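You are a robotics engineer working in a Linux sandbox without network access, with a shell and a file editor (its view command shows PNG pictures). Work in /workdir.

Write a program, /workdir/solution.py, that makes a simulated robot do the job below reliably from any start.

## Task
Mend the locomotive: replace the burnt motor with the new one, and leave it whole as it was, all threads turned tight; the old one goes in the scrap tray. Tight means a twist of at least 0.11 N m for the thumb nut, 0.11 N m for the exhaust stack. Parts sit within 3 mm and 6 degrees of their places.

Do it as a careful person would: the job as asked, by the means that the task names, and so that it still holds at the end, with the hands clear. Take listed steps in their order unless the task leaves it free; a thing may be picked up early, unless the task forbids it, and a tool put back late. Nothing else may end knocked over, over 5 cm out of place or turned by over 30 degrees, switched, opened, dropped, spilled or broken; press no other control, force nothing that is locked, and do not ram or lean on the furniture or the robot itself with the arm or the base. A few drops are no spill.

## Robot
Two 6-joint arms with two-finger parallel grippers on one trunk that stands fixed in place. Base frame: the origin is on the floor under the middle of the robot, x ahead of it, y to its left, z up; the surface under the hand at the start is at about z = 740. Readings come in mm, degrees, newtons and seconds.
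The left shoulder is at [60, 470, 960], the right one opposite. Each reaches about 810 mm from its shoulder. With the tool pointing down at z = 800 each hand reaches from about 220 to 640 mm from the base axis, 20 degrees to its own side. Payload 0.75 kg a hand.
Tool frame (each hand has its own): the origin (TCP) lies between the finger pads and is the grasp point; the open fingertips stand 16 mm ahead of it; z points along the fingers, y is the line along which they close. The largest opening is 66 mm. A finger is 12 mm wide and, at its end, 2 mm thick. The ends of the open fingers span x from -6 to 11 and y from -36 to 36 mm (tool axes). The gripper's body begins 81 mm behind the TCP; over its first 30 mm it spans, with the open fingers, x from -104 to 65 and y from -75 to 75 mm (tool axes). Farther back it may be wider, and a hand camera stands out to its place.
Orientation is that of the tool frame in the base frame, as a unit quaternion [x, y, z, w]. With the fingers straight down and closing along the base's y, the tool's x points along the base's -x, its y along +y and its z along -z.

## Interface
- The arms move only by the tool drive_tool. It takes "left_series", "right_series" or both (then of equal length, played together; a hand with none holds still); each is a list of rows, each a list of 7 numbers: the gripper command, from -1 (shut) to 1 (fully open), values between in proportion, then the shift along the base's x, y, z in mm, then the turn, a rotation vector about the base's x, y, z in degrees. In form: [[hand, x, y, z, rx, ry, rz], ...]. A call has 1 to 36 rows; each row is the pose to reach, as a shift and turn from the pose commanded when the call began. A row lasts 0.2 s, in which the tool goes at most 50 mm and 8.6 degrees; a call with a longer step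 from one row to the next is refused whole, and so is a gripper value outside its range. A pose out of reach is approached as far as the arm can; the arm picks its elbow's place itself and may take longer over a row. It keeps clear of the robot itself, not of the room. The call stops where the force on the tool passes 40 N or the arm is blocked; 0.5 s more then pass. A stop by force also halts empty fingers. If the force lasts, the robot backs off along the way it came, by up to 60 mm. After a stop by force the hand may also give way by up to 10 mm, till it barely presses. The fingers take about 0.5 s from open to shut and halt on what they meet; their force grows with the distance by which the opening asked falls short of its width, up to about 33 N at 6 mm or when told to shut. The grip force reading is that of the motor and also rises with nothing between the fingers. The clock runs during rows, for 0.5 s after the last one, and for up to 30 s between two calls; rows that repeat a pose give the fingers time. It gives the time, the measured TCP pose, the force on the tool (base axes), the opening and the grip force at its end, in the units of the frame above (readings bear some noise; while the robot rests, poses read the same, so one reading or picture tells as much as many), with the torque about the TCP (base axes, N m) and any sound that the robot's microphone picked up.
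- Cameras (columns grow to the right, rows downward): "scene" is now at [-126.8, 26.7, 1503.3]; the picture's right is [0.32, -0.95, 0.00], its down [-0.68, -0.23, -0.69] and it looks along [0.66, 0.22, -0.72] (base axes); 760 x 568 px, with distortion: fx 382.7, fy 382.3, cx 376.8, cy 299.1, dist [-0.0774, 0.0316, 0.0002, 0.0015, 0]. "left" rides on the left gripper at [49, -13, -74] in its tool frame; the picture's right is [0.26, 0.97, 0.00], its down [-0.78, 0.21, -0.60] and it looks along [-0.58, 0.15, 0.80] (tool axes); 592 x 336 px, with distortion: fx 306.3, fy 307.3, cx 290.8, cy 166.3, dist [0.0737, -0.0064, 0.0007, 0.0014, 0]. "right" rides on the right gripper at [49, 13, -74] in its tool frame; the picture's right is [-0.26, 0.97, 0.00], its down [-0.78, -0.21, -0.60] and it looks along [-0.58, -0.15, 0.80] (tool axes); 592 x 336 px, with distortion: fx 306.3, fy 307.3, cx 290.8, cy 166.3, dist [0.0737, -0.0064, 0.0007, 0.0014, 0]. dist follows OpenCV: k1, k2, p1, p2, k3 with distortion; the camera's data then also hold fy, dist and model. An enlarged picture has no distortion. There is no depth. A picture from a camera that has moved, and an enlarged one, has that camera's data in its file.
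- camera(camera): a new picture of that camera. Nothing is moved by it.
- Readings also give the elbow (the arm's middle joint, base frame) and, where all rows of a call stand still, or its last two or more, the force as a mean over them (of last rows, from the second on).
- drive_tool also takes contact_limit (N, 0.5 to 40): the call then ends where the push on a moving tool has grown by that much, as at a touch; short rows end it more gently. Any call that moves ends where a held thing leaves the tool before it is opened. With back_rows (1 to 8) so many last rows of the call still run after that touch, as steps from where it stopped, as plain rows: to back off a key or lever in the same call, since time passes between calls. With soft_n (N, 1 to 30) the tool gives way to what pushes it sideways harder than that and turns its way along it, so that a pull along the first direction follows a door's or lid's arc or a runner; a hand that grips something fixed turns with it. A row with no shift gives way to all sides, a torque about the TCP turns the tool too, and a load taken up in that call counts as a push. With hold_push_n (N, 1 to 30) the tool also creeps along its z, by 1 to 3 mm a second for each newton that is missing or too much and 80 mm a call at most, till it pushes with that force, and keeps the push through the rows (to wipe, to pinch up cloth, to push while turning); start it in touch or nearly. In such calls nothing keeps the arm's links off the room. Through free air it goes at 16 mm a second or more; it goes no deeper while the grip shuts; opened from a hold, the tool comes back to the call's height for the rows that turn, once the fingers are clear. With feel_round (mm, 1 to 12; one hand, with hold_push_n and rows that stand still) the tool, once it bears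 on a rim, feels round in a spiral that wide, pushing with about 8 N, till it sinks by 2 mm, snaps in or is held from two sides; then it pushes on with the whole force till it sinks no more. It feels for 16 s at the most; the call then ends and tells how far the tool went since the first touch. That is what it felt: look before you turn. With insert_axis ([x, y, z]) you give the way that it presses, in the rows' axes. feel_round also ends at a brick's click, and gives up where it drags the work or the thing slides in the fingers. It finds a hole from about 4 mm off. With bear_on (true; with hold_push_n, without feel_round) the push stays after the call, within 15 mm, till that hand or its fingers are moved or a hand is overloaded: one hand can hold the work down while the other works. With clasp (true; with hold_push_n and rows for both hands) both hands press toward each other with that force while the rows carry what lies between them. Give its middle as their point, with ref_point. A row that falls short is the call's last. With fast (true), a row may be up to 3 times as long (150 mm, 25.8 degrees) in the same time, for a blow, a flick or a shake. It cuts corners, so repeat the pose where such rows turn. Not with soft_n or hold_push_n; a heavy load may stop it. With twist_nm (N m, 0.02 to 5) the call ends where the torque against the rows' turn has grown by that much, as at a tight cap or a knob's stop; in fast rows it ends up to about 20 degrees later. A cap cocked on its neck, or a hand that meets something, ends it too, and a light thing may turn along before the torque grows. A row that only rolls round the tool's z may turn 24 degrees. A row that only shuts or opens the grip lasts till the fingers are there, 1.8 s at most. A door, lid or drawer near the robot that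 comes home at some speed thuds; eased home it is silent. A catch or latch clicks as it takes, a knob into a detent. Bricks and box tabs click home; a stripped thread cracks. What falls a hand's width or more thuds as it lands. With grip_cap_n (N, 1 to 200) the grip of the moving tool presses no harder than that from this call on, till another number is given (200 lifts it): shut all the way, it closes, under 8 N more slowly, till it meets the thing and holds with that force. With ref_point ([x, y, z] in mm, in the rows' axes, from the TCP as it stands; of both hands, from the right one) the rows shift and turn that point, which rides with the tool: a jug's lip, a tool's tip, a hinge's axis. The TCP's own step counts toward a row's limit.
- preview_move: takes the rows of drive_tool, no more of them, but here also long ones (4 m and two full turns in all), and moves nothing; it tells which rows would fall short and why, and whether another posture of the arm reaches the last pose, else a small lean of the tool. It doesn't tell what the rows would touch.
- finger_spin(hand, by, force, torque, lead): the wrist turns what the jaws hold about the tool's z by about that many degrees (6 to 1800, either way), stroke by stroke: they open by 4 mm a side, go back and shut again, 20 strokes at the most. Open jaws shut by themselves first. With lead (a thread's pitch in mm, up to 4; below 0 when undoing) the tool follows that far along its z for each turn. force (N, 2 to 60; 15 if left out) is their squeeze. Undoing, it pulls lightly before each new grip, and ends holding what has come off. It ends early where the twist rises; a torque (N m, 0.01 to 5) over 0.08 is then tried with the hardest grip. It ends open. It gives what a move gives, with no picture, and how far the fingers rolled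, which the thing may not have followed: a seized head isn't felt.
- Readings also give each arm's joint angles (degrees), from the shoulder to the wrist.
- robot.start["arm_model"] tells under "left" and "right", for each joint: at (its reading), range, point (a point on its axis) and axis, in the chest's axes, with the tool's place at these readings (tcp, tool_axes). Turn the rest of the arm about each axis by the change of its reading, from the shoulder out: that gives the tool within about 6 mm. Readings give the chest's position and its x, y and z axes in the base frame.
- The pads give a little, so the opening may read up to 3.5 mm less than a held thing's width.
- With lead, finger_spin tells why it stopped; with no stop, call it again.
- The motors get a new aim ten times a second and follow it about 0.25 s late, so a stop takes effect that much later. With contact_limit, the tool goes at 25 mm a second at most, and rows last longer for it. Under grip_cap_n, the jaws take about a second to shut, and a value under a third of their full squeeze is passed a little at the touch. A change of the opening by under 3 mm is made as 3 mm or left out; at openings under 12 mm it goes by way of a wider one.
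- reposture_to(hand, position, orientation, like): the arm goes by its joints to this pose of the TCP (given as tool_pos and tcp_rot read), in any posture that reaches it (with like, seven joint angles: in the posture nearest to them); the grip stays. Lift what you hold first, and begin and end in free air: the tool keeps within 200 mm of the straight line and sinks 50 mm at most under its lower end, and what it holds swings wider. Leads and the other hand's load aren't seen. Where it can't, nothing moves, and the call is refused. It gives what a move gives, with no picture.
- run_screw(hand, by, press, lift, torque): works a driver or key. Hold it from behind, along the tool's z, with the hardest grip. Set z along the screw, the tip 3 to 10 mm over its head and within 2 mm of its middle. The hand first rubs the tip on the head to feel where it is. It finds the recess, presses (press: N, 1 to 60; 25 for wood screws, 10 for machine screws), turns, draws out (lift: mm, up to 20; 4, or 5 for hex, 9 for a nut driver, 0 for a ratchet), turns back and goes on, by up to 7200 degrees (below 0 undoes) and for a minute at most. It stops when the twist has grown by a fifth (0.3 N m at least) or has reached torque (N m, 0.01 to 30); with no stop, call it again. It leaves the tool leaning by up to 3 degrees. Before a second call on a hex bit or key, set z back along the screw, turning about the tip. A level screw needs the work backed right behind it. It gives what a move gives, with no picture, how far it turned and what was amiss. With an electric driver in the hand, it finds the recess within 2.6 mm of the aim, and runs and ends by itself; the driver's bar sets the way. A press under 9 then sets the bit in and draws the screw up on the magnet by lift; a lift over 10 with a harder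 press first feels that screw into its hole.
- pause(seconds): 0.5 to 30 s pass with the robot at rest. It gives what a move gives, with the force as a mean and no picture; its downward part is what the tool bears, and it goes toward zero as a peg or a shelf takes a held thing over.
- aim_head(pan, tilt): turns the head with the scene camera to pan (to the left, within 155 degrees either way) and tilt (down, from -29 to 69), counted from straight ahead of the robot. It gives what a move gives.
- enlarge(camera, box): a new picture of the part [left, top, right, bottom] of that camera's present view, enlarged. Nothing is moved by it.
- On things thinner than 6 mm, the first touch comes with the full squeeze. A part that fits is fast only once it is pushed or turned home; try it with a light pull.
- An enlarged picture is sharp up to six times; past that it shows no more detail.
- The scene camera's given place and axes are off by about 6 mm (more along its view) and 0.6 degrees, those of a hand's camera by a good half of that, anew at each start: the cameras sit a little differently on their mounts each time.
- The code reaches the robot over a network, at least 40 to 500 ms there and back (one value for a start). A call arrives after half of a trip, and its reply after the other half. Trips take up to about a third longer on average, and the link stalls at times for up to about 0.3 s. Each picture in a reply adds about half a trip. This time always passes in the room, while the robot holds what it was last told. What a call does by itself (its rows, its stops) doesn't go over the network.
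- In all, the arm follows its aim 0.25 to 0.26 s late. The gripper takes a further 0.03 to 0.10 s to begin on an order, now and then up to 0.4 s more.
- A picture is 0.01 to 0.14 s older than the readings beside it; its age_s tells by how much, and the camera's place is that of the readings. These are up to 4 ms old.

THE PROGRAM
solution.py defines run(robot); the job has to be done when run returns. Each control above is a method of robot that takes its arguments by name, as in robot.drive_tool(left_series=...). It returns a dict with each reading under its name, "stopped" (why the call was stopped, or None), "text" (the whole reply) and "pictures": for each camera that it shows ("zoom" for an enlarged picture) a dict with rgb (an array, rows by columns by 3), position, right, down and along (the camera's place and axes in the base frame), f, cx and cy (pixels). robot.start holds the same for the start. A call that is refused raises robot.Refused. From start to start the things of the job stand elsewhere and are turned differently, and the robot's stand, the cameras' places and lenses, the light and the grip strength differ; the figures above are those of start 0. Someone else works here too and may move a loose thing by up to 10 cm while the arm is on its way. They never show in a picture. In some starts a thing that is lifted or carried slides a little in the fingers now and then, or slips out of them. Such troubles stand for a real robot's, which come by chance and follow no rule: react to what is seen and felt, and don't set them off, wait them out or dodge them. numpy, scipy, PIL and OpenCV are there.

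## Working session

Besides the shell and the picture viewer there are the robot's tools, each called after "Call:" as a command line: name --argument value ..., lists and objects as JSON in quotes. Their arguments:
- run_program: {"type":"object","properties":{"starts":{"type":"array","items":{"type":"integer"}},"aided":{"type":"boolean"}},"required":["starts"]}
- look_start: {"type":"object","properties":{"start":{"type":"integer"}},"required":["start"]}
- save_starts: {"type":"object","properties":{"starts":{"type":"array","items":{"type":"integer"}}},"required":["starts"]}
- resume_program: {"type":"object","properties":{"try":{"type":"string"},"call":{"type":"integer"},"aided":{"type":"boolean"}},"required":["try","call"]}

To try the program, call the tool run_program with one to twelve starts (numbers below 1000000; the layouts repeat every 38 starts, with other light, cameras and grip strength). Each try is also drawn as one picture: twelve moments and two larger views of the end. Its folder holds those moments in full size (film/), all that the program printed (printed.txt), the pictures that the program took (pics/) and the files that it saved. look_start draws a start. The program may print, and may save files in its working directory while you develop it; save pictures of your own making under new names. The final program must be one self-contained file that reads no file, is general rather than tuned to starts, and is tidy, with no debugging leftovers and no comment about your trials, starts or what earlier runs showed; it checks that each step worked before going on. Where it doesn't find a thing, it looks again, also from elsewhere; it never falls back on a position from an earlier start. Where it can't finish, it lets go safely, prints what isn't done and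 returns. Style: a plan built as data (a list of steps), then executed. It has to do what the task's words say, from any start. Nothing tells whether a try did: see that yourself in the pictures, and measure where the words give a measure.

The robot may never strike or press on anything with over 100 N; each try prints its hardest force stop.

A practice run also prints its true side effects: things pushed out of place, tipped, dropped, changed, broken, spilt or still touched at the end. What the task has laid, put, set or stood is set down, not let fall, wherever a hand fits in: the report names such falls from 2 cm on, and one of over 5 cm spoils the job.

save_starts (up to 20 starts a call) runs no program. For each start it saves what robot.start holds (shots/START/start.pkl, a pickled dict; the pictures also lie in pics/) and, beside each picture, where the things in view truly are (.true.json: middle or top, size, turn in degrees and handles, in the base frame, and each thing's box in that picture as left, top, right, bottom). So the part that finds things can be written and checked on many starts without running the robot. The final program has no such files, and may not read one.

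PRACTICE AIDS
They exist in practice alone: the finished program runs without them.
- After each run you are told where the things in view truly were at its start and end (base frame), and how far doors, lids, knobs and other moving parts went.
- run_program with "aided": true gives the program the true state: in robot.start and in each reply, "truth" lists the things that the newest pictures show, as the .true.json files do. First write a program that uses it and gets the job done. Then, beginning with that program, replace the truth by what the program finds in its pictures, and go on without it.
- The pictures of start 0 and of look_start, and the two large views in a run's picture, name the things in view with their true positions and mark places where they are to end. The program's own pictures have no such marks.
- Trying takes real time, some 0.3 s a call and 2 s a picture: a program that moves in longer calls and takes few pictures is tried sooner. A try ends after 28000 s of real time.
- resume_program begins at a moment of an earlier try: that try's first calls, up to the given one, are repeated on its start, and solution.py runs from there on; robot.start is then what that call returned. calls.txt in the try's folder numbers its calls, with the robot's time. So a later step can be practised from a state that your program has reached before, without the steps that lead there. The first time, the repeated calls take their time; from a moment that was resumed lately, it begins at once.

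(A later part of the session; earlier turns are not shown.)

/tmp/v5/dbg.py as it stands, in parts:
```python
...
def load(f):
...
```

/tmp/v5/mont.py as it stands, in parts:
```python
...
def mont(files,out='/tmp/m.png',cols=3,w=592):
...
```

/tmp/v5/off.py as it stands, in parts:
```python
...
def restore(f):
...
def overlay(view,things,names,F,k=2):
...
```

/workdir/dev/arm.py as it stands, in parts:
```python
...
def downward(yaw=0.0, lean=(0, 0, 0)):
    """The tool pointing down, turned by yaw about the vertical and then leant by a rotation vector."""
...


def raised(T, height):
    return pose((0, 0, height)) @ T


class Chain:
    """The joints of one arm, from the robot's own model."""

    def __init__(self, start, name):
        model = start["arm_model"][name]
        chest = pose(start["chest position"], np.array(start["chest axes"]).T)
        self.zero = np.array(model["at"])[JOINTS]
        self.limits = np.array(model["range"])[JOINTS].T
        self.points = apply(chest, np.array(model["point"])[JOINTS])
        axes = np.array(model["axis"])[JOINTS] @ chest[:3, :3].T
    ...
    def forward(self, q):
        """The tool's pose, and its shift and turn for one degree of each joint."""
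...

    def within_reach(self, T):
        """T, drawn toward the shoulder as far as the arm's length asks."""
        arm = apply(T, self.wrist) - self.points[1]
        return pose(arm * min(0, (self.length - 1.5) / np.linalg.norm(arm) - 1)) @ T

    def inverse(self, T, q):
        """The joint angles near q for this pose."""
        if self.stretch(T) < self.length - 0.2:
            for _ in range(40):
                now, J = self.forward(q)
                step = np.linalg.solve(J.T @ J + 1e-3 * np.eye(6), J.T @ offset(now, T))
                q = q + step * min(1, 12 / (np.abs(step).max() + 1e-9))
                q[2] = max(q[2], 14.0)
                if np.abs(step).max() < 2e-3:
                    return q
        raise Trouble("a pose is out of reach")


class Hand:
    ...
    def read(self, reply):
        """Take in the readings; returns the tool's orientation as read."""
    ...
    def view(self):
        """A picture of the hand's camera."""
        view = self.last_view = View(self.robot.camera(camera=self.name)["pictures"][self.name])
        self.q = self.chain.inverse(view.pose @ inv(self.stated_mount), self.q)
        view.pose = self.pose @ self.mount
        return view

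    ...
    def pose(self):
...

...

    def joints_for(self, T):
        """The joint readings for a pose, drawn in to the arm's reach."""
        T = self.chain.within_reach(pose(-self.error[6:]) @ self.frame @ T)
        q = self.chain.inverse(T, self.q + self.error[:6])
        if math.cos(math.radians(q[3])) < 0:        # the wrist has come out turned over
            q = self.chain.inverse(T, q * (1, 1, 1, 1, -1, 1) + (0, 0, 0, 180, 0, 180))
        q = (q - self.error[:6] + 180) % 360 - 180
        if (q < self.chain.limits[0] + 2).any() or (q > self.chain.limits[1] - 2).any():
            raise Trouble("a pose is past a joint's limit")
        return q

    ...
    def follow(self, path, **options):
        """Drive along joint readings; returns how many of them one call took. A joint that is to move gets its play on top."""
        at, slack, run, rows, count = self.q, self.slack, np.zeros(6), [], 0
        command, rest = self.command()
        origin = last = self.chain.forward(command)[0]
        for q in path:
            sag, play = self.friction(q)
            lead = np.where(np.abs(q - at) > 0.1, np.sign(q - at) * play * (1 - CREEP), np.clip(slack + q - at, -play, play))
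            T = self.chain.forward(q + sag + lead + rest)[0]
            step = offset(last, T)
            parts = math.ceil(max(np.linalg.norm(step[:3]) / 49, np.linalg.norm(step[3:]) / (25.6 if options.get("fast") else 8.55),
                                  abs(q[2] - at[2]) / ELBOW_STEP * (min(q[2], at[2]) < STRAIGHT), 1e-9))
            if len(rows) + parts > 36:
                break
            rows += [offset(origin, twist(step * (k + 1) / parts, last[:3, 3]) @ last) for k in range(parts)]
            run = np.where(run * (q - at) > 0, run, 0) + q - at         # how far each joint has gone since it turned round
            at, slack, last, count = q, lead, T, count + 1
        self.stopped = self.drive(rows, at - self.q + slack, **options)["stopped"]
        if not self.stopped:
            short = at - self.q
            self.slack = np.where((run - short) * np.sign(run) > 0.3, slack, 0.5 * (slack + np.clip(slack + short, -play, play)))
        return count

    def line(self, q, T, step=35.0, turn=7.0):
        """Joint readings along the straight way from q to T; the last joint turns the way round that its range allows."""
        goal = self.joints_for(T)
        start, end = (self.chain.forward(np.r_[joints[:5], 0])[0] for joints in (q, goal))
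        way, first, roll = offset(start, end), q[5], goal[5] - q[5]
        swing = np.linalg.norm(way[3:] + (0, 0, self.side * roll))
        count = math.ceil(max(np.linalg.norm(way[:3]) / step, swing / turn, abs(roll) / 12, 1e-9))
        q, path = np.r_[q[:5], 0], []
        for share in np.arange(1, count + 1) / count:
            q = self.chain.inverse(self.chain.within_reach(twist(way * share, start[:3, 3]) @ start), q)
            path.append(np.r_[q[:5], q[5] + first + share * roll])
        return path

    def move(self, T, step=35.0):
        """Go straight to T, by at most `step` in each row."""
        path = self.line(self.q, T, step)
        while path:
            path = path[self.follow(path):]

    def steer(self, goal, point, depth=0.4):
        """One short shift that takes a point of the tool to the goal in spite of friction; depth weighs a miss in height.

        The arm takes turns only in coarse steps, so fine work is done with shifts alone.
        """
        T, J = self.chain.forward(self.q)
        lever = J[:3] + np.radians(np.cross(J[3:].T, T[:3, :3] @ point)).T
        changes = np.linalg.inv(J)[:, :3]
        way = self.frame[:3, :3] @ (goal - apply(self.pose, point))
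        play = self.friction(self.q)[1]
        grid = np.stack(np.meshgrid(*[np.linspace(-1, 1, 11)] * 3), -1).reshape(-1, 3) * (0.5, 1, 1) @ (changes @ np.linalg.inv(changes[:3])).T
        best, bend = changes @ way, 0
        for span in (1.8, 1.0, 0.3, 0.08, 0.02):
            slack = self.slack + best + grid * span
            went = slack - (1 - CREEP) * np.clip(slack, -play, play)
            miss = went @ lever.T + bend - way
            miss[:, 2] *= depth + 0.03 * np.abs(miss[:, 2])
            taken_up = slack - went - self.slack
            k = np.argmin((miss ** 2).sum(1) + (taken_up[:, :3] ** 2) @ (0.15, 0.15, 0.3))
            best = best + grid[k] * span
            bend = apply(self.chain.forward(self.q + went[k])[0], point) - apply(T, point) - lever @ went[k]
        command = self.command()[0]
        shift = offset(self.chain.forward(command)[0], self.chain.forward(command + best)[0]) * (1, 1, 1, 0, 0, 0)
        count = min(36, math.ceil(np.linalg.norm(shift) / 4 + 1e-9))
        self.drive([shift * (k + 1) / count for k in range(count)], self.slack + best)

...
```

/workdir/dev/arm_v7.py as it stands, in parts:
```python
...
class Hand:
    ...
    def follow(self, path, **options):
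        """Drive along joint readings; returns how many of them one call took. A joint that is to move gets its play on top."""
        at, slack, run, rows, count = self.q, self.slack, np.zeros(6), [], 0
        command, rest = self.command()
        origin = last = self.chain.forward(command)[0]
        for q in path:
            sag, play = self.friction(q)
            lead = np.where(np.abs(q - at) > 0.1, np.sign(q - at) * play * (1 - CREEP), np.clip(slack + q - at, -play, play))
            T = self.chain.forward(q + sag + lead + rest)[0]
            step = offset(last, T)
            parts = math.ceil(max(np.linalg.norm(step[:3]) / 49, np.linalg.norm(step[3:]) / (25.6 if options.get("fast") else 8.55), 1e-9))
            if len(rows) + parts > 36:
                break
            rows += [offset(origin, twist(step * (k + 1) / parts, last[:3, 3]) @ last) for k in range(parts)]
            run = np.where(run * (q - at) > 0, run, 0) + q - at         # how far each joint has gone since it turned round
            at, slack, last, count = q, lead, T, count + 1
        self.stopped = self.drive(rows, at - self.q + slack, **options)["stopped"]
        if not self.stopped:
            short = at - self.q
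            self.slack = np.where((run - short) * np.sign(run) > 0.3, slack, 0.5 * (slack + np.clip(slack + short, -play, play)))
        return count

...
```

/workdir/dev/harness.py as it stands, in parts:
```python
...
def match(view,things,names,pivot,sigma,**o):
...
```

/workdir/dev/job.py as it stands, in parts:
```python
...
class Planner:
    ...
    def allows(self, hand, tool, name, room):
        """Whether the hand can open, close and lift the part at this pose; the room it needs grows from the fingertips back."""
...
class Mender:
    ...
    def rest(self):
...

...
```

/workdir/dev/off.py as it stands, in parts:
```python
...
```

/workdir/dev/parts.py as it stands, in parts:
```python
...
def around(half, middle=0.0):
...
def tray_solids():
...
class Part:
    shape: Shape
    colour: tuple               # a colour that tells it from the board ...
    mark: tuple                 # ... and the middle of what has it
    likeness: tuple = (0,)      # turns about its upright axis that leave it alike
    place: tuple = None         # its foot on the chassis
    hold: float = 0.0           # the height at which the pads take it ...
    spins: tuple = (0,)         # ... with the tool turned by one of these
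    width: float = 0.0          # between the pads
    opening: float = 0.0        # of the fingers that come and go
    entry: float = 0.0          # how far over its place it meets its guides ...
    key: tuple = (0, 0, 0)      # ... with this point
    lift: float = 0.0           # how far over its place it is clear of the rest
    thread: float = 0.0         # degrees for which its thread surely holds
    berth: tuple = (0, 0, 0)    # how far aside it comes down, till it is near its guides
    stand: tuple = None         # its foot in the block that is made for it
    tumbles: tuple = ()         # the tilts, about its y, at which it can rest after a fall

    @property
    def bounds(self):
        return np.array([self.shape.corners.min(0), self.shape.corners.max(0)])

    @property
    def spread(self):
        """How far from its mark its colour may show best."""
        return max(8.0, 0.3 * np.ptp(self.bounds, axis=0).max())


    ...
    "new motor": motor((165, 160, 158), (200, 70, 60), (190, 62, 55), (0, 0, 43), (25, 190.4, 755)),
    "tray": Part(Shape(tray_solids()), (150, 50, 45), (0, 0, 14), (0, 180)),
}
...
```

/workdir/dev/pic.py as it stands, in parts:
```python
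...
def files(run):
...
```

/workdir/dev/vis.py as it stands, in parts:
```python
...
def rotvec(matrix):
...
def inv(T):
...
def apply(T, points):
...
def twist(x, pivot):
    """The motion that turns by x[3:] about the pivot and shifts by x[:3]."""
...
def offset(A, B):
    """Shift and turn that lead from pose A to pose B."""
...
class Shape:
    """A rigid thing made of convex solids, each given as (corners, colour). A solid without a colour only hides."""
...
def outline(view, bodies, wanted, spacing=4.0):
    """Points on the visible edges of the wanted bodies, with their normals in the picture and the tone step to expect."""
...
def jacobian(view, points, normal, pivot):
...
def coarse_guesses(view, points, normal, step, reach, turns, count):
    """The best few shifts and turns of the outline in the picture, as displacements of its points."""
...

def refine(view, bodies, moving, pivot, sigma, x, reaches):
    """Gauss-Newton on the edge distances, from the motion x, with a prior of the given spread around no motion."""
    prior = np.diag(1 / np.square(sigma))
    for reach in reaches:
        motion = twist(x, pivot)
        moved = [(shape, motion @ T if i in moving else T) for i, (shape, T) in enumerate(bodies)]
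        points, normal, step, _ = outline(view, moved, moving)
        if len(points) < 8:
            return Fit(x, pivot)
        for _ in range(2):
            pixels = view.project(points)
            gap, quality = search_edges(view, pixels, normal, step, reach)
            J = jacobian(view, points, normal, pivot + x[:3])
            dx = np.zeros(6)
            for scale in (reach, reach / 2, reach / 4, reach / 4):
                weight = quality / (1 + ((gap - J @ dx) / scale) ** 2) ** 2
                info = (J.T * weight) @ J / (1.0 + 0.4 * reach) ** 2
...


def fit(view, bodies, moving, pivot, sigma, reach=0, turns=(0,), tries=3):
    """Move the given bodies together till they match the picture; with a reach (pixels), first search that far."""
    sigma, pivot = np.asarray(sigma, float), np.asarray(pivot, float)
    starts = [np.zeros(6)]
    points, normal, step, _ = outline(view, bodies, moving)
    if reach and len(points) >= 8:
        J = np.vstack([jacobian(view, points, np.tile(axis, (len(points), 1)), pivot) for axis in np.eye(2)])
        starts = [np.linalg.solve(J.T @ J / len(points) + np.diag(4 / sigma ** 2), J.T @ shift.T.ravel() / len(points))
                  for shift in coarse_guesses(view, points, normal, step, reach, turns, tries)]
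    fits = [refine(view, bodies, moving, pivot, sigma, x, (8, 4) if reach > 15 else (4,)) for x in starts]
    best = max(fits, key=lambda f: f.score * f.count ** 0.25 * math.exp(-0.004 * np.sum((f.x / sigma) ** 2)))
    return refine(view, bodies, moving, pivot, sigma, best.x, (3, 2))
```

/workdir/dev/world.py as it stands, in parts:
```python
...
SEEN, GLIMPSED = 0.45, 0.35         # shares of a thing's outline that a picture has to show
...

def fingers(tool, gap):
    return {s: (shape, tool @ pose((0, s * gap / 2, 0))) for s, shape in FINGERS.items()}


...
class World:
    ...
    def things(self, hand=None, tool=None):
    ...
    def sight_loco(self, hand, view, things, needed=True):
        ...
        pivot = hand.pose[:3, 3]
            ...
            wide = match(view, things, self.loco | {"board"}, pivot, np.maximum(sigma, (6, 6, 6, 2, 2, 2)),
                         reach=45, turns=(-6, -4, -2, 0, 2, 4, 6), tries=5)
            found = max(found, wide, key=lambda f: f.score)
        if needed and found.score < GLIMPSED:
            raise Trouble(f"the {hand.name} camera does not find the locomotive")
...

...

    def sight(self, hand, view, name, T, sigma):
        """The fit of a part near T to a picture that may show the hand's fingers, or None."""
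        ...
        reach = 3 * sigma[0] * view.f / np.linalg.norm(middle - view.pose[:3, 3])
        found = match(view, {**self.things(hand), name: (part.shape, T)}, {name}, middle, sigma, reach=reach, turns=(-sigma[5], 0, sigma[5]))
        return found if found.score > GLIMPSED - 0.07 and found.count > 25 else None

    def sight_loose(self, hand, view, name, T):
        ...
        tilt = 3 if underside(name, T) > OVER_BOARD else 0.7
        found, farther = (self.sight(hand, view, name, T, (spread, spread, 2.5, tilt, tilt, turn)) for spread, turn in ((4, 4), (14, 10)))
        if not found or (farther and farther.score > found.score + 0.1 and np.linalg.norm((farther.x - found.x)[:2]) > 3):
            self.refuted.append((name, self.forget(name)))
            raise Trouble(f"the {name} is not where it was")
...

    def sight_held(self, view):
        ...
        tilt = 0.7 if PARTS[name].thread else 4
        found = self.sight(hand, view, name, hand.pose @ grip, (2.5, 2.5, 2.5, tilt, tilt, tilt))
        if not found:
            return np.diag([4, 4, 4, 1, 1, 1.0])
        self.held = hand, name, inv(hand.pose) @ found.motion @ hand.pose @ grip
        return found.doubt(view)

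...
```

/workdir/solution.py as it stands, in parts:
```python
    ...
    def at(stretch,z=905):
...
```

Call:
run_program --starts '[20]' --aided true

```text
start 20: the program ran to its end; ended at 156 s after 106 calls; force stops 0; side effects: none; picture: runs/057_start20/film.png
truly, at the start (base frame, mm): new motor middle [433.0, 200.0, 774.0], turned -167.0 degrees; engine bonnet middle [485.0, -73.0, 825.0], turned -90.0 degrees; locomotive cab middle [485.0, 23.0, 846.0], turned -90.0 degrees; exhaust stack middle [485.0, -131.0, 872.0], turned -90.0 degrees; scrap tray top [535.0, -335.0, 756.0], turned 90.0 degrees; locomotive chassis middle [485.0, -45.0, 814.0], turned -90.0 degrees; locomotive project board middle [450.0, -45.0, 760.0], turned -90.0 degrees
truly, at the end (base frame, mm): new motor middle [433.0, 200.0, 774.0], turned -167.0 degrees; engine bonnet middle [485.0, -73.0, 825.0], turned -90.0 degrees; locomotive cab middle [485.0, 23.0, 846.0], turned -90.0 degrees; exhaust stack middle [485.0, -131.0, 872.0], turned -90.0 degrees; scrap tray top [535.0, -335.0, 756.0], turned 90.0 degrees; duster middle [580.0, 513.0, 757.0], its own corners [[600.0, 525.0, 741.0], [648.0, 583.0, 741.0], [575.0, 565.0, 743.0], [554.0, 411.0, 742.0]], 33% lying open; scrap tray middle [535.0, -335.0, 763.0], turned -90.0 degrees; green t-shirt middle [652.0, -646.0, 776.0], its own corners (two of the hem, then the upper outer ends) [[731.0, -650.0, 743.0], [656.0, -669.0, 741.0], [633.0, -547.0, 741.0], [711.0, -717.0, 743.0]], the middle of its top edge [558.0, -593.0, 742.0], 17% lying open
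```

```bash
cd /workdir; sed -n '/saved s0/,$p' runs/057_start20/out.txt | cut -c1-200
```

```text
== saved s0 call 35 t 48.8 real 53
560 read [468.8, -140.2, 919.2] [39.9, 39.7, 0.0, 56.9, -2.6, 86.4, -164.0] [-1.6, -0.2, 2.1] 57.7
   now raw [ 468.5 -140.1  919.5] q [  39.9   39.8   56.7   -2.5   86.6 -163.9] x [-0.3  3.1  1.3 -0.4  0.3 -0.4] 0.59
   now raw [ 468.5 -140.1  919.4] q [  39.9   39.8   56.7   -2.5   86.6 -163.9] x [-0.4  3.1  1.3 -0.4  0.3 -0.4] 0.60
   now raw [ 468.5 -140.1  919.4] q [  39.9   39.8   56.7   -2.5   86.6 -163.9] x [-0.3  3.1  1.4 -0.4  0.3 -0.4] 0.60
   pause [468.7, -140.2, 918.9] [39.9, 39.7, 0.0, 56.9, -2.6, 86.4, -164.0] [-2.2, -2.3, 1.1] 59.9
   then raw [ 468.5 -140.1  919.1] q [  39.9   39.8   56.7   -2.5   86.6 -163.9] x [-0.3  3.   1.2 -0.4  0.3 -0.4] 0.59
STEP 1.5
602 read [503.3, -110.8, 919.9] [39.9, 58.7, 0.0, 20.9, -2.6, 103.7, -164.3] [-5.7, -3.7, -0.4] 65.5
   now raw [ 503.8 -109.4  921.8] q [  39.9   59.1   19.6   -2.5  104.2 -164.2] x [-1.9  2.7 -9.8 -1.9  1.9  0. ] 0.59
   now raw [ 504.8 -109.   923.3] q [  39.9   59.3   19.1   -2.5  104.3 -164.2] x [ 4.1  7.4  3.5 -0.5  0.2  0.1] 0.59
   now raw [ 504.8 -109.1  923.1] q [  39.9   59.3   19.1   -2.5  104.3 -164.3] x [ 4.2  7.4  3.5 -0.5  0.2  0.1] 0.58
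   pause [505.1, -109.5, 922.4] [39.9, 58.7, 0.0, 20.4, -2.6, 103.5, -164.3] [2.8, 1.8, 2.3] 68.9
   then raw [ 504.8 -109.2  922.8] q [  39.9   59.3   19.2   -2.5  104.2 -164.3] x [ 4.2  7.4  3.5 -0.5  0.2  0.1] 0.58
585 read [490.6, -125.0, 921.6] [39.5, 47.6, 0.0, 41.8, -2.3, 93.4, -163.6] [12.7, 11.1, 2.0] 73.4
   now raw [ 490.2 -124.5  921.9] q [  39.5   47.7   41.6   -2.2   93.6 -163.5] x [-0.4  3.9  1.3 -0.4  0.3 -0.3] 0.57
   now raw [ 490.2 -124.6  922. ] q [  39.5   47.7   41.6   -2.2   93.6 -163.5] x [-0.3  3.9  1.4 -0.4  0.3 -0.3] 0.57
   now raw [ 490.2 -124.6  922. ] q [  39.5   47.7   41.6   -2.2   93.6 -163.5] x [-0.4  3.9  1.3 -0.4  0.3 -0.3] 0.56
   pause [490.6, -125.3, 922.0] [39.5, 47.5, 0.0, 41.9, -2.3, 93.4, -163.5] [11.8, 9.7, 0.8] 76.6
   then raw [ 490.3 -124.8  922.3] q [  39.5   47.7   41.6   -2.2   93.6 -163.5] x [-0.2  4.1  1.4 -0.5  0.3 -0.2] 0.57
595 read [498.1, -116.2, 921.5] [39.9, 51.5, 0.0, 34.6, -2.7, 96.2, -163.8] [-8.1, -7.8, -1.8] 79.4
   now raw [ 497.6 -115.9  921.7] q [  39.9   51.6   34.3   -2.6   96.5 -163.7] x [ 0.4  4.5  1.9 -0.5  0.3 -0.2] 0.58
   now raw [ 497.6 -115.8  921.7] q [  39.9   51.6   34.3   -2.6   96.5 -163.7] x [ 0.3  4.4  1.8 -0.4  0.3 -0.2] 0.59
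   now raw [ 497.6 -115.7  921.6] q [  39.9   51.6   34.3   -2.6   96.5 -163.7] x [ 0.4  4.5  1.8 -0.4  0.3 -0.2] 0.58
   pause [498.0, -115.9, 921.4] [39.9, 51.5, 0.0, 34.6, -2.7, 96.2, -163.8] [-6.3, -5.8, -0.4] 83.1
   then raw [ 497.7 -115.6  921.6] q [  39.9   51.6   34.2   -2.6   96.5 -163.8] x [ 0.4  4.4  1.9 -0.5  0.3 -0.2] 0.58
604 read [507.3, -110.2, 919.3] [39.6, 59.1, 0.0, 20.2, -2.4, 103.2, -164.2] [4.1, 3.2, 2.2] 86.5
   now raw [ 507.1 -109.6  919.9] q [  39.6   59.7   19.    -2.4  103.9 -164.2] x [-1.3  3.  -7.5 -1.7  1.7  0. ] 0.60
   now raw [ 506.5 -109.9  918.2] q [  39.7   59.7   19.2   -2.4  103.9 -164.2] x [ 4.1  7.7  3.2 -0.4  0.2  0. ] 0.59
   now raw [ 506.5 -110.   918.2] q [  39.6   59.6   19.4   -2.4  103.8 -164.2] x [ 4.1  7.6  3.2 -0.4  0.2  0. ] 0.60
   pause [507.0, -110.7, 917.6] [39.6, 59.2, 0.0, 20.4, -2.4, 103.2, -164.2] [3.2, 3.1, 1.3] 90.3
   then raw [ 506.5 -110.1  918. ] q [  39.6   59.6   19.4   -2.4  103.8 -164.2] x [ 4.   7.7  3.2 -0.4  0.2  0. ] 0.58
590 read [494.8, -121.1, 923.7] [39.8, 49.6, 0.0, 37.8, -2.9, 95.3, -163.9] [14.3, 11.3, 0.5] 94.2
   now raw [ 494.2 -120.9  924.1] q [  39.8   49.7   37.5   -2.9   95.6 -163.8] x [-0.4  4.   1.8 -0.5  0.3 -0.2] 0.58
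   now raw [ 494.  -120.9  924.3] q [  39.8   49.6   37.5   -2.9   95.6 -163.8] x [-0.2  4.1  1.6 -0.5  0.3 -0.2] 0.58
   now raw [ 493.9 -120.9  924.4] q [  39.8   49.6   37.6   -2.9   95.6 -163.8] x [-0.2  4.1  1.6 -0.5  0.3 -0.2] 0.58
   pause [494.2, -121.2, 924.2] [39.8, 49.4, 0.0, 37.9, -2.9, 95.3, -163.9] [12.3, 8.9, 0.7] 97.7
   then raw [ 493.8 -120.8  924.6] q [  39.8   49.6   37.6   -2.9   95.6 -163.8] x [-0.1  4.2  1.5 -0.5  0.3 -0.2] 0.58
STEP 0.7
602 read [504.7, -108.4, 926.0] [39.9, 57.2, 0.0, 22.6, -2.3, 102.0, -164.1] [0.8, 0.6, 1.9] 103.0
   now raw [ 504.3 -108.3  925.4] q [  39.9   57.7   21.6   -2.2  102.7 -164.1] x [ 1.7  5.6  0.8 -0.7  0.5 -0. ] 0.58
   now raw [ 504.  -108.7  924.8] q [  39.9   57.7   21.8   -2.2  102.7 -164.1] x [ 2.8  6.5  3.1 -0.5  0.2  0. ] 0.58
   now raw [ 503.8 -108.7  924.6] q [  39.9   57.7   22.    -2.2  102.7 -164.1] x [ 2.7  6.5  3.2 -0.5  0.2 -0. ] 0.58
   pause [504.0, -109.2, 923.5] [39.9, 57.2, 0.0, 23.0, -2.2, 102.0, -164.2] [-0.1, -0.5, 2.1] 106.6
   then raw [ 503.9 -109.   923.9] q [  39.8   57.5   22.4   -2.2  102.5 -164.1] x [ 2.9  6.2  2.9 -0.5  0.2 -0. ] 0.58
585 read [489.7, -123.8, 918.4] [39.8, 47.8, 0.0, 42.2, -2.7, 93.0, -163.8] [13.1, 11.0, 0.4] 113.5
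   now raw [ 489.4 -123.4  919. ] q [  39.8   47.9   41.9   -2.6   93.3 -163.7] x [-0.3  3.8  1.6 -0.4  0.3 -0.3] 0.56
   now raw [ 489.4 -123.4  919. ] q [  39.8   47.9   41.9   -2.6   93.3 -163.7] x [-0.3  3.9  1.6 -0.4  0.3 -0.3] 0.56
   now raw [ 489.4 -123.5  919.1] q [  39.8   47.8   41.9   -2.6   93.2 -163.7] x [-0.2  3.9  1.6 -0.4  0.3 -0.3] 0.57
   pause [489.7, -124.0, 918.7] [39.8, 47.7, 0.0, 42.3, -2.7, 92.9, -163.8] [11.9, 8.9, 0.5] 116.5
   then raw [ 489.3 -123.6  919.3] q [  39.8   47.8   42.    -2.7   93.2 -163.7] x [-0.3  3.9  1.5 -0.4  0.3 -0.3] 0.57
595 read [498.5, -115.3, 921.1] [39.8, 52.8, 0.0, 32.1, -2.4, 97.9, -163.8] [-12.5, -9.0, -2.3] 120.6
   now raw [ 498.3 -115.   921.5] q [  39.8   53.1   31.5   -2.4   98.3 -163.8] x [ 1.1  5.1  2.3 -0.5  0.3 -0.1] 0.58
   now raw [ 498.4 -115.   921.6] q [  39.8   53.1   31.4   -2.4   98.4 -163.8] x [ 1.   5.   2.2 -0.5  0.3 -0.1] 0.58
   now raw [ 498.4 -115.   921.6] q [  39.8   53.1   31.4   -2.4   98.4 -163.8] x [ 0.9  5.   2.2 -0.5  0.3 -0.1] 0.58
   pause [498.9, -115.3, 921.3] [39.8, 52.9, 0.0, 31.9, -2.4, 98.0, -163.8] [-10.9, -7.4, -2.5] 124.5
   then raw [ 498.6 -115.   921.6] q [  39.8   53.1   31.4   -2.4   98.3 -163.8] x [ 0.9  5.   2.2 -0.5  0.3 -0.1] 0.58
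604 read [505.7, -111.7, 922.3] [39.7, 56.8, 0.0, 24.1, -2.6, 101.4, -164.1] [-5.7, -3.9, -0.7] 129.3
   now raw [ 505.2 -111.2  922.6] q [  39.7   57.2   23.2   -2.6  102.  -164.1] x [ 2.7  6.7  2.9 -0.5  0.2  0. ] 0.59
   now raw [ 505.2 -111.2  922.5] q [  39.7   57.3   23.1   -2.6  102.  -164.1] x [ 2.7  6.7  2.9 -0.5  0.2 -0. ] 0.59
   now raw [ 505.2 -111.2  922.4] q [  39.7   57.3   23.1   -2.6  102.  -164.1] x [ 2.7  6.7  2.9 -0.5  0.2  0. ] 0.59
   pause [505.8, -111.8, 921.9] [39.7, 56.9, 0.0, 24.1, -2.6, 101.4, -164.1] [-4.7, -3.8, 0.0] 133.2
   then raw [ 505.3 -111.3  922.1] q [  39.7   57.3   23.2   -2.6  102.  -164.1] x [ 2.7  6.7  2.8 -0.5  0.2 -0. ] 0.58
590 read [495.5, -120.4, 919.3] [39.7, 50.1, 0.0, 37.7, -2.5, 95.0, -163.8] [13.5, 11.0, 0.7] 138.7
   now raw [ 495.2 -120.1  919.5] q [  39.7   50.3   37.3   -2.5   95.3 -163.8] x [-0.   4.1  1.7 -0.4  0.3 -0.2] 0.57
   now raw [ 495.1 -120.1  919.7] q [  39.7   50.2   37.3   -2.5   95.3 -163.7] x [-0.   4.3  1.6 -0.4  0.3 -0.2] 0.57
   now raw [ 495.1 -120.2  919.8] q [  39.7   50.2   37.3   -2.5   95.3 -163.7] x [ 0.   4.3  1.7 -0.5  0.3 -0.2] 0.57
   pause [495.3, -120.6, 919.8] [39.6, 50.0, 0.0, 37.8, -2.5, 95.0, -163.8] [11.5, 10.1, 0.9] 142.2
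   then raw [ 495.1 -120.1  920.1] q [  39.7   50.2   37.3   -2.5   95.4 -163.7] x [ 0.1  4.4  1.7 -0.5  0.3 -0.2] 0.56
cpu 41
```

```bash
cd /workdir/dev; export OMP_NUM_THREADS=1; cat > /tmp/b.py <<'E'
import sys,json,re; sys.path.insert(0,'/workdir/dev')
from off import *
from pic import files
from dbg import load
run='/workdir/runs/054_start26'; F=files(run); M=restore('/workdir/runs/055_start26/s2.pkl'); h=M.hands[0]; w=M.world; ims=[]
w.at.pop('bonnet'); w.fitted.discard('bonnet')
for n in (210,227,233,239):
    v=load(F[n]); raw=v.pose@inv(h.stated_mount); h.q=h.chain.inverse(raw,np.array([0,30,80,0,70,140.])); v.pose=h.pose@h.mount; h.gap=51 if n>210 else 66
    th=w.things(h); T=pose(PARTS['bonnet'].place) if n==210 else h.pose@inv(pose((0,0,42),downward(90 if h.pose[1,0]<0 else -90))@pose(-PAD))
    th['bonnet']=(PARTS['bonnet'].shape,T)
    f=match(v,th,w.loco|{'board'}|({'bonnet'} if n==210 else set()),h.pose[:3,3],(8,8,8,2,2,2),reach=45,turns=(-2,0,2),tries=4)
    b=match(v,th,{'bonnet'},T[:3,3]+(0,0,42),(3,3,3,3,3,3),reach=20)
    print(n,h.q,'tool',h.pose[:3,3],'loco',f.x,'%.2f'%f.score,f.count,'bonnet',b.x,'%.2f'%b.score,b.count,'foot',(inv(f.motion)@b.motion@T)[:3,3],rotvec(inv(f.motion)@b.motion@T))
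    ims.append(overlay(v,th,w.loco|{'board'},f)); 
    if n in (210,227): ims.append(overlay(v,th,{'bonnet'},b))
mont(ims,cols=3,w=640)
E
python /tmp/b.py
```

```text
210 [ 49.21  33.92  72.58   3.5   71.6  139.8 ] tool [  2.37 -24.49 890.48] loco [-0.9   1.2   0.17 -0.21  0.35  0.33] 0.66 516 bonnet [-1.08  0.62  0.74 -0.51  0.28  0.37] 0.66 166 foot [  0.18 -28.7  794.54] [-0.3  -0.07  0.04]
227 [ 56.15  19.89 109.42   3.49  49.06 146.64] tool [-110.15   35.11  832.18] loco [ 0.62  1.16  0.84 -0.29  1.28  0.34] 0.47 250 bonnet [-2.78  0.45 -1.06 -0.91  0.32  0.01] 0.33 244 foot [-112.47   30.72  778.19] [-0.4  -1.09  0.08]
233 [ 56.34  22.27 104.6    3.31  51.41 147.52] tool [-100.44   18.79  835.37] loco [-1.16  0.18  0.65  0.25  0.38  0.03] 0.55 244 bonnet [-3.47 -0.18  2.03 -1.17  1.01 -0.13] 0.34 253 foot [-102.82   14.06  784.75] [-1.19  0.34  0.84]
239 [ 56.16  21.39 106.55   4.01  48.92 147.01] tool [-102.32   20.47  833.55] loco [-1.4   0.27  1.04  0.18  0.29  0.07] 0.52 231 bonnet [ 5.62  0.08 -2.79  0.12  0.77  0.25] 0.37 214 foot [-94.97  15.54 777.86] [-1.33 -0.13  1.28]
```

View /tmp/m.png

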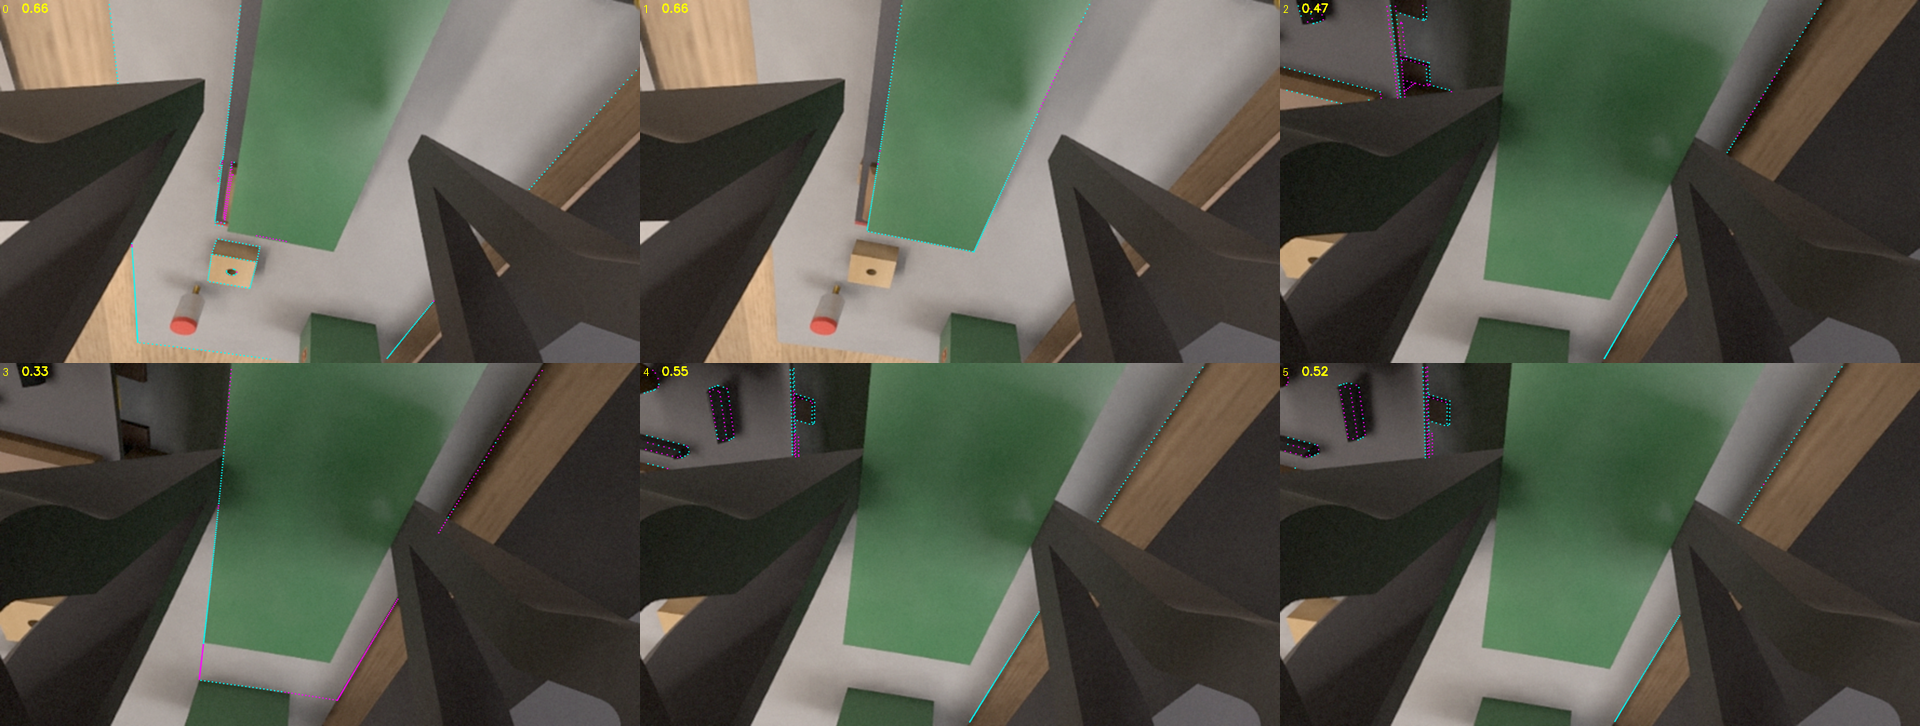

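```bash
cd /workdir/dev; cp arm_v7.py arm.py; python - <<'E'
def edit(f,*pairs):
    s=open(f).read()
    for a,b in pairs:
        assert s.count(a)==1,(f,a,s.count(a))
        s=s.replace(a,b)
    open(f,'w').write(s)

edit('vis.py',
('''def fit(view, bodies, moving, pivot, sigma, reach=0, turns=(0,), tries=3):
    """Move the given bodies together till they match the picture; with a reach (pixels), first search that far."""
    sigma, pivot = np.asarray(sigma, float), np.asarray(pivot, float)
    starts = [np.zeros(6)]
    points, normal, step, _ = outline(view, bodies, moving)
    if reach and len(points) >= 8:
        J = np.vstack([jacobian(view, points, np.tile(axis, (len(points), 1)), pivot) for axis in np.eye(2)])
        starts = [np.linalg.solve(J.T @ J / len(points) + np.diag(4 / sigma ** 2), J.T @ shift.T.ravel() / len(points))
                  for shift in coarse_guesses(view, points, normal, step, reach, turns, tries)]
    fits = [refine(view, bodies, moving, pivot, sigma, x, (8, 4) if reach > 15 else (4,)) for x in starts]
''','''def fit(view, bodies, moving, pivot, sigma, reach, turns=(0,), tries=3, heights=(0,)):
    """Move the given bodies together till they match the picture; first search within a reach (pixels), at these turns and heights."""
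    sigma, pivot = np.asarray(sigma, float), np.asarray(pivot, float)
    starts = []
    for lift in np.outer(heights, np.eye(6)[2]):
        points, normal, step, _ = outline(view, shifted(bodies, moving, pose(lift[:3])), moving)
        if len(points) >= 8:
            J = np.vstack([jacobian(view, points, np.tile(axis, (len(points), 1)), pivot + lift[:3]) for axis in np.eye(2)])
            starts += [lift + np.linalg.solve(J.T @ J / len(points) + np.diag(4 / sigma ** 2), J.T @ shift.T.ravel() / len(points))
                       for shift in coarse_guesses(view, points, normal, step, reach, turns, tries)]
    fits = [refine(view, bodies, moving, pivot, sigma, x, (8, 4) if reach > 15 else (4,)) for x in starts or [np.zeros(6)]]
'''),
('''        motion = twist(x, pivot)
        moved = [(shape, motion @ T if i in moving else T) for i, (shape, T) in enumerate(bodies)]
        points, normal, step, _ = outline(view, moved, moving)
''','''        points, normal, step, _ = outline(view, shifted(bodies, moving, twist(x, pivot)), moving)
'''),
('''def refine(view,''','''def shifted(bodies, moving, motion):
    return [(shape, motion @ T if index in moving else T) for index, (shape, T) in enumerate(bodies)]


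def refine(view,'''))

edit('arm.py',
('''def raised(T, height):
    return pose((0, 0, height)) @ T
''','''def raised(T, height):
    return pose((0, 0, height)) @ T


def wrist_bend(q):
    """How far the tool points below the line of the forearm (a sine); near zero the wrist's joints swing wildly."""
    return math.sin(math.radians(q[4])) * math.cos(math.radians(q[3]))


def elbow_rows(elbow, change):
    """The rows that a change of the elbow needs: a nearly straight arm shakes if its elbow is moved fast."""
    return abs(change) / (min(elbow, elbow + change, 200) / 28) ** 2 if min(elbow, elbow + change) > 20 else 2 * abs(change)
'''),
('''    def within_reach(self, T):
        """T, drawn toward the shoulder as far as the arm's length asks."""
        arm = apply(T, self.wrist) - self.points[1]
        return pose(arm * min(0, (self.length - 1.5) / np.linalg.norm(arm) - 1)) @ T
''','''    def within_reach(self, T):
        """T, drawn toward the shoulder as far as the arm's length asks."""
        return drawn_in(T, apply(T, self.wrist) - self.points[1], self.length - 4)
'''),
('''class Chain:''','''def drawn_in(T, arm, length):
    """The pose T, shifted so that the arm that leads to it is no longer than this."""
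    return pose(arm * min(0, length / np.linalg.norm(arm) - 1)) @ T


class Chain:'''),
('for _ in range(40):','for _ in range(90):'),
('''        """A picture of the hand's camera."""
''','''        """A picture of the hand's camera; a nearly straight arm is given time to come to rest."""
        if self.q[2] < 30:
            self.read(self.robot.pause(seconds=2))
'''),
('''    def joints_for(self, T):''','''    def within(self, T, reach):
        return drawn_in(T, apply(T, self.chain.wrist) - self.shoulder, reach)

    def joints_for(self, T):'''),
('if math.cos(math.radians(q[3])) < 0:        # the wrist','if math.sin(math.radians(q[4])) < 0:        # the wrist'),
('''            parts = math.ceil(max(np.linalg.norm(step[:3]) / 49, np.linalg.norm(step[3:]) / (25.6 if options.get("fast") else 8.55), 1e-9))
            if len(rows) + parts > 36:
''','''            parts = math.ceil(max(np.linalg.norm(step[:3]) / 49, np.linalg.norm(step[3:]) / (25.6 if options.get("fast") else 8.55),
                                  min(36, elbow_rows(at[2], q[2] - at[2])), 1e-9))
            if len(rows) + parts > 36:
'''),
('''        """Joint readings along the straight way from q to T; the last joint turns the way round that its range allows."""
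        goal = self.joints_for(T)
        start, end = (self.chain.forward(np.r_[joints[:5], 0])[0] for joints in (q, goal))
        way, first, roll = offset(start, end), q[5], goal[5] - q[5]
        swing = np.linalg.norm(way[3:] + (0, 0, self.side * roll))
        count = math.ceil(max(np.linalg.norm(way[:3]) / step, swing / turn, abs(roll) / 12, 1e-9))
        q, path = np.r_[q[:5], 0], []
        for share in np.arange(1, count + 1) / count:
            q = self.chain.inverse(self.chain.within_reach(twist(way * share, start[:3, 3]) @ start), q)
            path.append(np.r_[q[:5], q[5] + first + share * roll])
        return path
''','''        """Joint readings along the straight way from q to T; the last joint turns the way round that its range allows.

        Where that way would straighten the wrist, the joints just turn evenly.
        """
        goal = self.joints_for(T)
        start, end = (self.chain.forward(np.r_[joints[:5], 0])[0] for joints in (q, goal))
        way, roll = offset(start, end), goal[5] - q[5]
        swing = np.linalg.norm(way[3:] + (0, 0, self.side * roll))
        count = math.ceil(max(np.linalg.norm(way[:3]) / step, swing / turn, abs(roll) / 12, 1e-9))
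        at, path = np.r_[q[:5], 0], []
        for share in np.arange(1, count + 1) / count:
            at = self.chain.inverse(self.chain.within_reach(twist(way * share, start[:3, 3]) @ start), at)
            path.append(np.r_[at[:5], at[5] + q[5] + share * roll])
            if wrist_bend(at) < 0.15:
                return list(np.linspace(q, goal, 2 * count + 1)[1:])
        return path
'''),
('''        count = min(36, math.ceil(np.linalg.norm(shift) / 4 + 1e-9))
''','''        count = min(36, math.ceil(max(np.linalg.norm(shift) / 4, elbow_rows(self.q[2], went[k, 2]), 1e-9)))
'''))
s=open('arm.py').read()
s=s.replace("    return abs(change) / (min(elbow, elbow + change, 200) / 28) ** 2 if min(elbow, elbow + change) > 20 else 2 * abs(change)\n","    return abs(change) * (28 / max(20, min(elbow, elbow + change))) ** 2\n")
open('arm.py','w').write(s)

edit('parts.py',
('''    tumbles: tuple = ()         # the tilts, about its y, at which it can rest after a fall
''','''    tumbles: tuple = ()         # the tilts, about its y, at which it can rest after a fall
    walls: tuple = ()           # the boxes that hold it, if it is hollow
'''),
('''    "tray": Part(Shape(tray_solids()), (150, 50, 45), (0, 0, 14), (0, 180)),''',
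'''    "tray": Part(Shape(tray_solids()), (150, 50, 45), (0, 0, 14), (0, 180),
                 walls=[np.transpose([*sides, (0, 22)]) for s in (-1, 1)
                        for sides in ((around(3, 42 * s), around(55)), (around(45), around(3, 52 * s)))]),'''))

edit('world.py',
('''                         reach=45, turns=(-6, -4, -2, 0, 2, 4, 6), tries=5)
            found = max(found, wide, key=lambda f: f.score)
''','''                         reach=45, turns=(-6, -4, -2, 0, 2, 4, 6), tries=5, heights=(0,) if found.score > GLIMPSED else (0, -12, 12))
            found = max(found, wide, key=lambda f: f.score)
'''),
('''    def sight(self, hand, view, name, T, sigma):''','''    def sight(self, hand, view, name, T, sigma, heights=(0,)):'''),
('''        found = match(view, {**self.things(hand), name: (part.shape, T)}, {name}, middle, sigma, reach=reach, turns=(-sigma[5], 0, sigma[5]))
''','''        found = match(view, {**self.things(hand), name: (part.shape, T)}, {name}, middle, sigma,
                      reach=reach, turns=(-sigma[5], 0, sigma[5]), heights=heights)
'''),
('''        found, farther = (self.sight(hand, view, name, T, (spread, spread, 2.5, tilt, tilt, turn)) for spread, turn in ((4, 4), (14, 10)))
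        if not found or (farther and farther.score > found.score + 0.1 and np.linalg.norm((farther.x - found.x)[:2]) > 3):
''','''        near = self.sight(hand, view, name, T, (4, 4, 2.5, tilt, tilt, 4))
        found = better(near, self.sight(hand, view, name, T, (14, 14, 6, tilt, tilt, 10), (0,) if is_sure(near) else (0, -9, 9)))
        if not found or np.linalg.norm(found.x[:2]) > 15:
'''),
('''        found = self.sight(hand, view, name, hand.pose @ grip, (2.5, 2.5, 2.5, tilt, tilt, tilt))
        if not found:
''','''        found = self.sight(hand, view, name, hand.pose @ grip, (2.5, 2.5, 2.5, tilt, tilt, tilt))
        if not is_sure(found):      # it may have slid
            found = better(found, self.sight(hand, view, name, hand.pose @ grip, (4, 4, 8, 4, 4, 4), (0, -6, -12, -18)))
        if not found:
'''),
('''def fingers(tool, gap):''','''def is_sure(found):
    return bool(found) and found.score > SEEN + 0.08


def better(near, far):
    """Of the fits of a near and a far search, the near one, unless the other is clearly better."""
    return far if far and far.score > (near.score + 0.1 if near else GLIMPSED) else near


def fingers(tool, gap):'''))
E
grep -n "match(" world.py | grep -v reach | head; cat t_tumble.py; cat t_plan.py
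```

```text
11:def match(view, things, names, pivot, sigma, **options):
147:                    found = match(view, self.things(), self.loco | {"board"}, (0, 0, 800), (40, 40, 8, 0.5, 0.5, 12),
151:                        found = match(self.close_up((0, 0, 780), 330), self.things(), self.loco | {"board"}, (0, 0, 780),
160:            found = match(view, self.things(), self.loco | {"board"}, (0, 0, 780), spread * PLANAR * (1, 1, 1, 1, 1, 0.25), **options)
321:            wide = match(view, things, self.loco | {"board"}, pivot, np.maximum(sigma, (6, 6, 6, 2, 2, 2)),
342:        found = match(view, {**self.things(hand), name: (part.shape, T)}, {name}, middle, sigma,
"""offline: plan the righting of fallen parts"""
from t_plan import *
rng=np.random.default_rng(int(sys.argv[1]))
for trial in range(int(sys.argv[2])):
    st=rng.choice([1,2,3,5,6,8,12,13,19]); M=restore('/workdir/runs/050_start%d/s7.pkl'%st); w,p=M.world,M.planner
    name=rng.choice(['rear nut','stack','new motor','cab']); part=PARTS[name]
    k=[i for i,(a,n) in enumerate(PLAN) if n==name][-1]
    for a,n in PLAN[8:k]: w.at[n]=pose(PARTS[n].place); w.fitted.add(n)
    rests=[T for T in resting_poses(part) if not upright(T)]; tl=rng.choice(part.tumbles); rests=[T for T in rests if abs(tilt_of(T)-abs(tl))<1]
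    while 1:
        T=pose((rng.uniform(-130,100),rng.uniform(-330,330),752),rot((0,0,rng.uniform(0,30))))@rests[rng.integers(len(rests))]
        if p.clearance(apply(T,lattice(*part.bounds.T,8))*(1,1,0)+(0,0,765),name).min()>8: break
    w.at[name]=T; s='%d %s t%d @%d,%d: '%(st,name,tilt_of(T),*T[:2,3]); t=time.time()
    f=(lambda T:p.onto_stud(name,T)) if part.thread else (lambda T:p.transfer(name,T,[pose(part.place)]))
    try:
        for _ in range(5):
            r=p.next_move(name,f)
            if p.care<1: s+='CARE%.1f '%p.care
            if not r.prepares: s+='DONE'; break
            w.at[r.name]=r.end; s+='VIA '+r.name[:2]+tell(r)+'@%d,%d t%d '%(*r.end[:2,3],tilt_of(r.end))
    except Trouble as e: s+='FAIL'
    print(s,'%.0fs'%(time.time()-t),flush=True)
"""offline: plan the whole job for each known layout"""
from off import *
import json, glob
def world_for(n):
    M=Mender(Fake(n)); tr={t['name']:t for f in glob.glob('/workdir/shots/%d/pics/*.true.json'%n) for t in (lambda d: d if isinstance(d,list) else d.get('things',d))(json.load(open(f))) if 'centre' in t}
    C=next(np.add(tr[k]['centre'],d) for k,d in (('locomotive chassis',0),('engine bonnet',(0,28,0)),('scrap tray',(-50,290,0)),('locomotive project board',(35,0,0)),('locomotive cab',(0,-68,0))) if k in tr)*(1.,1,0)
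    for h in M.hands: h.frame=pose(C); h.q=h.joints_for(M.rest_pose(h))
    w=M.world; w.at['tray']=pose((50,-290,752)); m=tr.get('new motor',{'centre':C+(0,250,774),'tilt':0}); c=np.array(m['centre'])-C
    w.at['new motor']=pose((c[0],c[1],752)) if m['tilt']<45 else pose(c,rot((0,0,m['yaw']))@rot((0,90,0)))@pose((0,0,-22.5))
    return M,C
def tell(r):
    h,g,a,b=r.hand,r.grasp,r.start,r.end; return '%s%+d(%d,%d)'%(h.name[0],round(math.degrees(math.atan2(-(g[:3,:3].T@(0,0,1))[0],-g[2,2])*-1)),h.joints_for(a@g)[5],h.joints_for(b@g)[5])
def plan_all(M):
    w,p=M.world,M.planner; out=[]
    try:
      for act,name in PLAN[1:]:
        part=PARTS[name]; k=act.__name__; s=''; t=time.time()
        if k=='set_aside' and part.thread:
            h,g=p.screwing(name); end=p.spot_for(h,name,rolled(g,-STROKE)); s='%s~%.1f'%(h.name[0],np.degrees(np.arccos(min(1,-g[2,2]))))
        else:
            sp=p.spots(name) if k=='set_aside' else [w.at['tray']@pose((0,0,4))] if k=='scrap' else [pose(part.place)]
            f=(lambda T:p.onto_stud(name,T)) if k=='screw_on' else (lambda T:p.transfer(name,T,sp))
            for _ in range(5):
                r=p.next_move(name,f)
                if p.care<1: s+='CARE%.1f '%p.care
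                if not r.prepares: break
                w.at[r.name]=r.end; s+='VIA '+r.name[:2]+tell(r)+'@%d,%d t%d '%(*r.end[:2,3],tilt_of(r.end)); r=None
            s+=tell(r) if k!='screw_on' else ''; end=r.end
        if k=='set_aside': s+='@%d,%d'%tuple(end[:2,3])+('LYING' if end[2,2]<.9 else '')
        (w.fitted.discard if k in('scrap','set_aside') else w.fitted.add)(name); k=='scrap' and w.scrapped.add(name)
        if time.time()-t>3: s+=' [%.0fs]'%(time.time()-t)
        w.at[name]=end; out.append(name[:2]+' '+s) if s else 0
    except Exception as e: out.append('FAIL %s %s %r'%(name,s,e))
    return ' | '.join(out)
if __name__=='__main__':
  for n in map(int,sys.argv[1:]):
    M,C=world_for(n); t=time.time(); s=plan_all(M)
    print(n,C[:2],'%.0fs'%(time.time()-t),s,flush=True)
```

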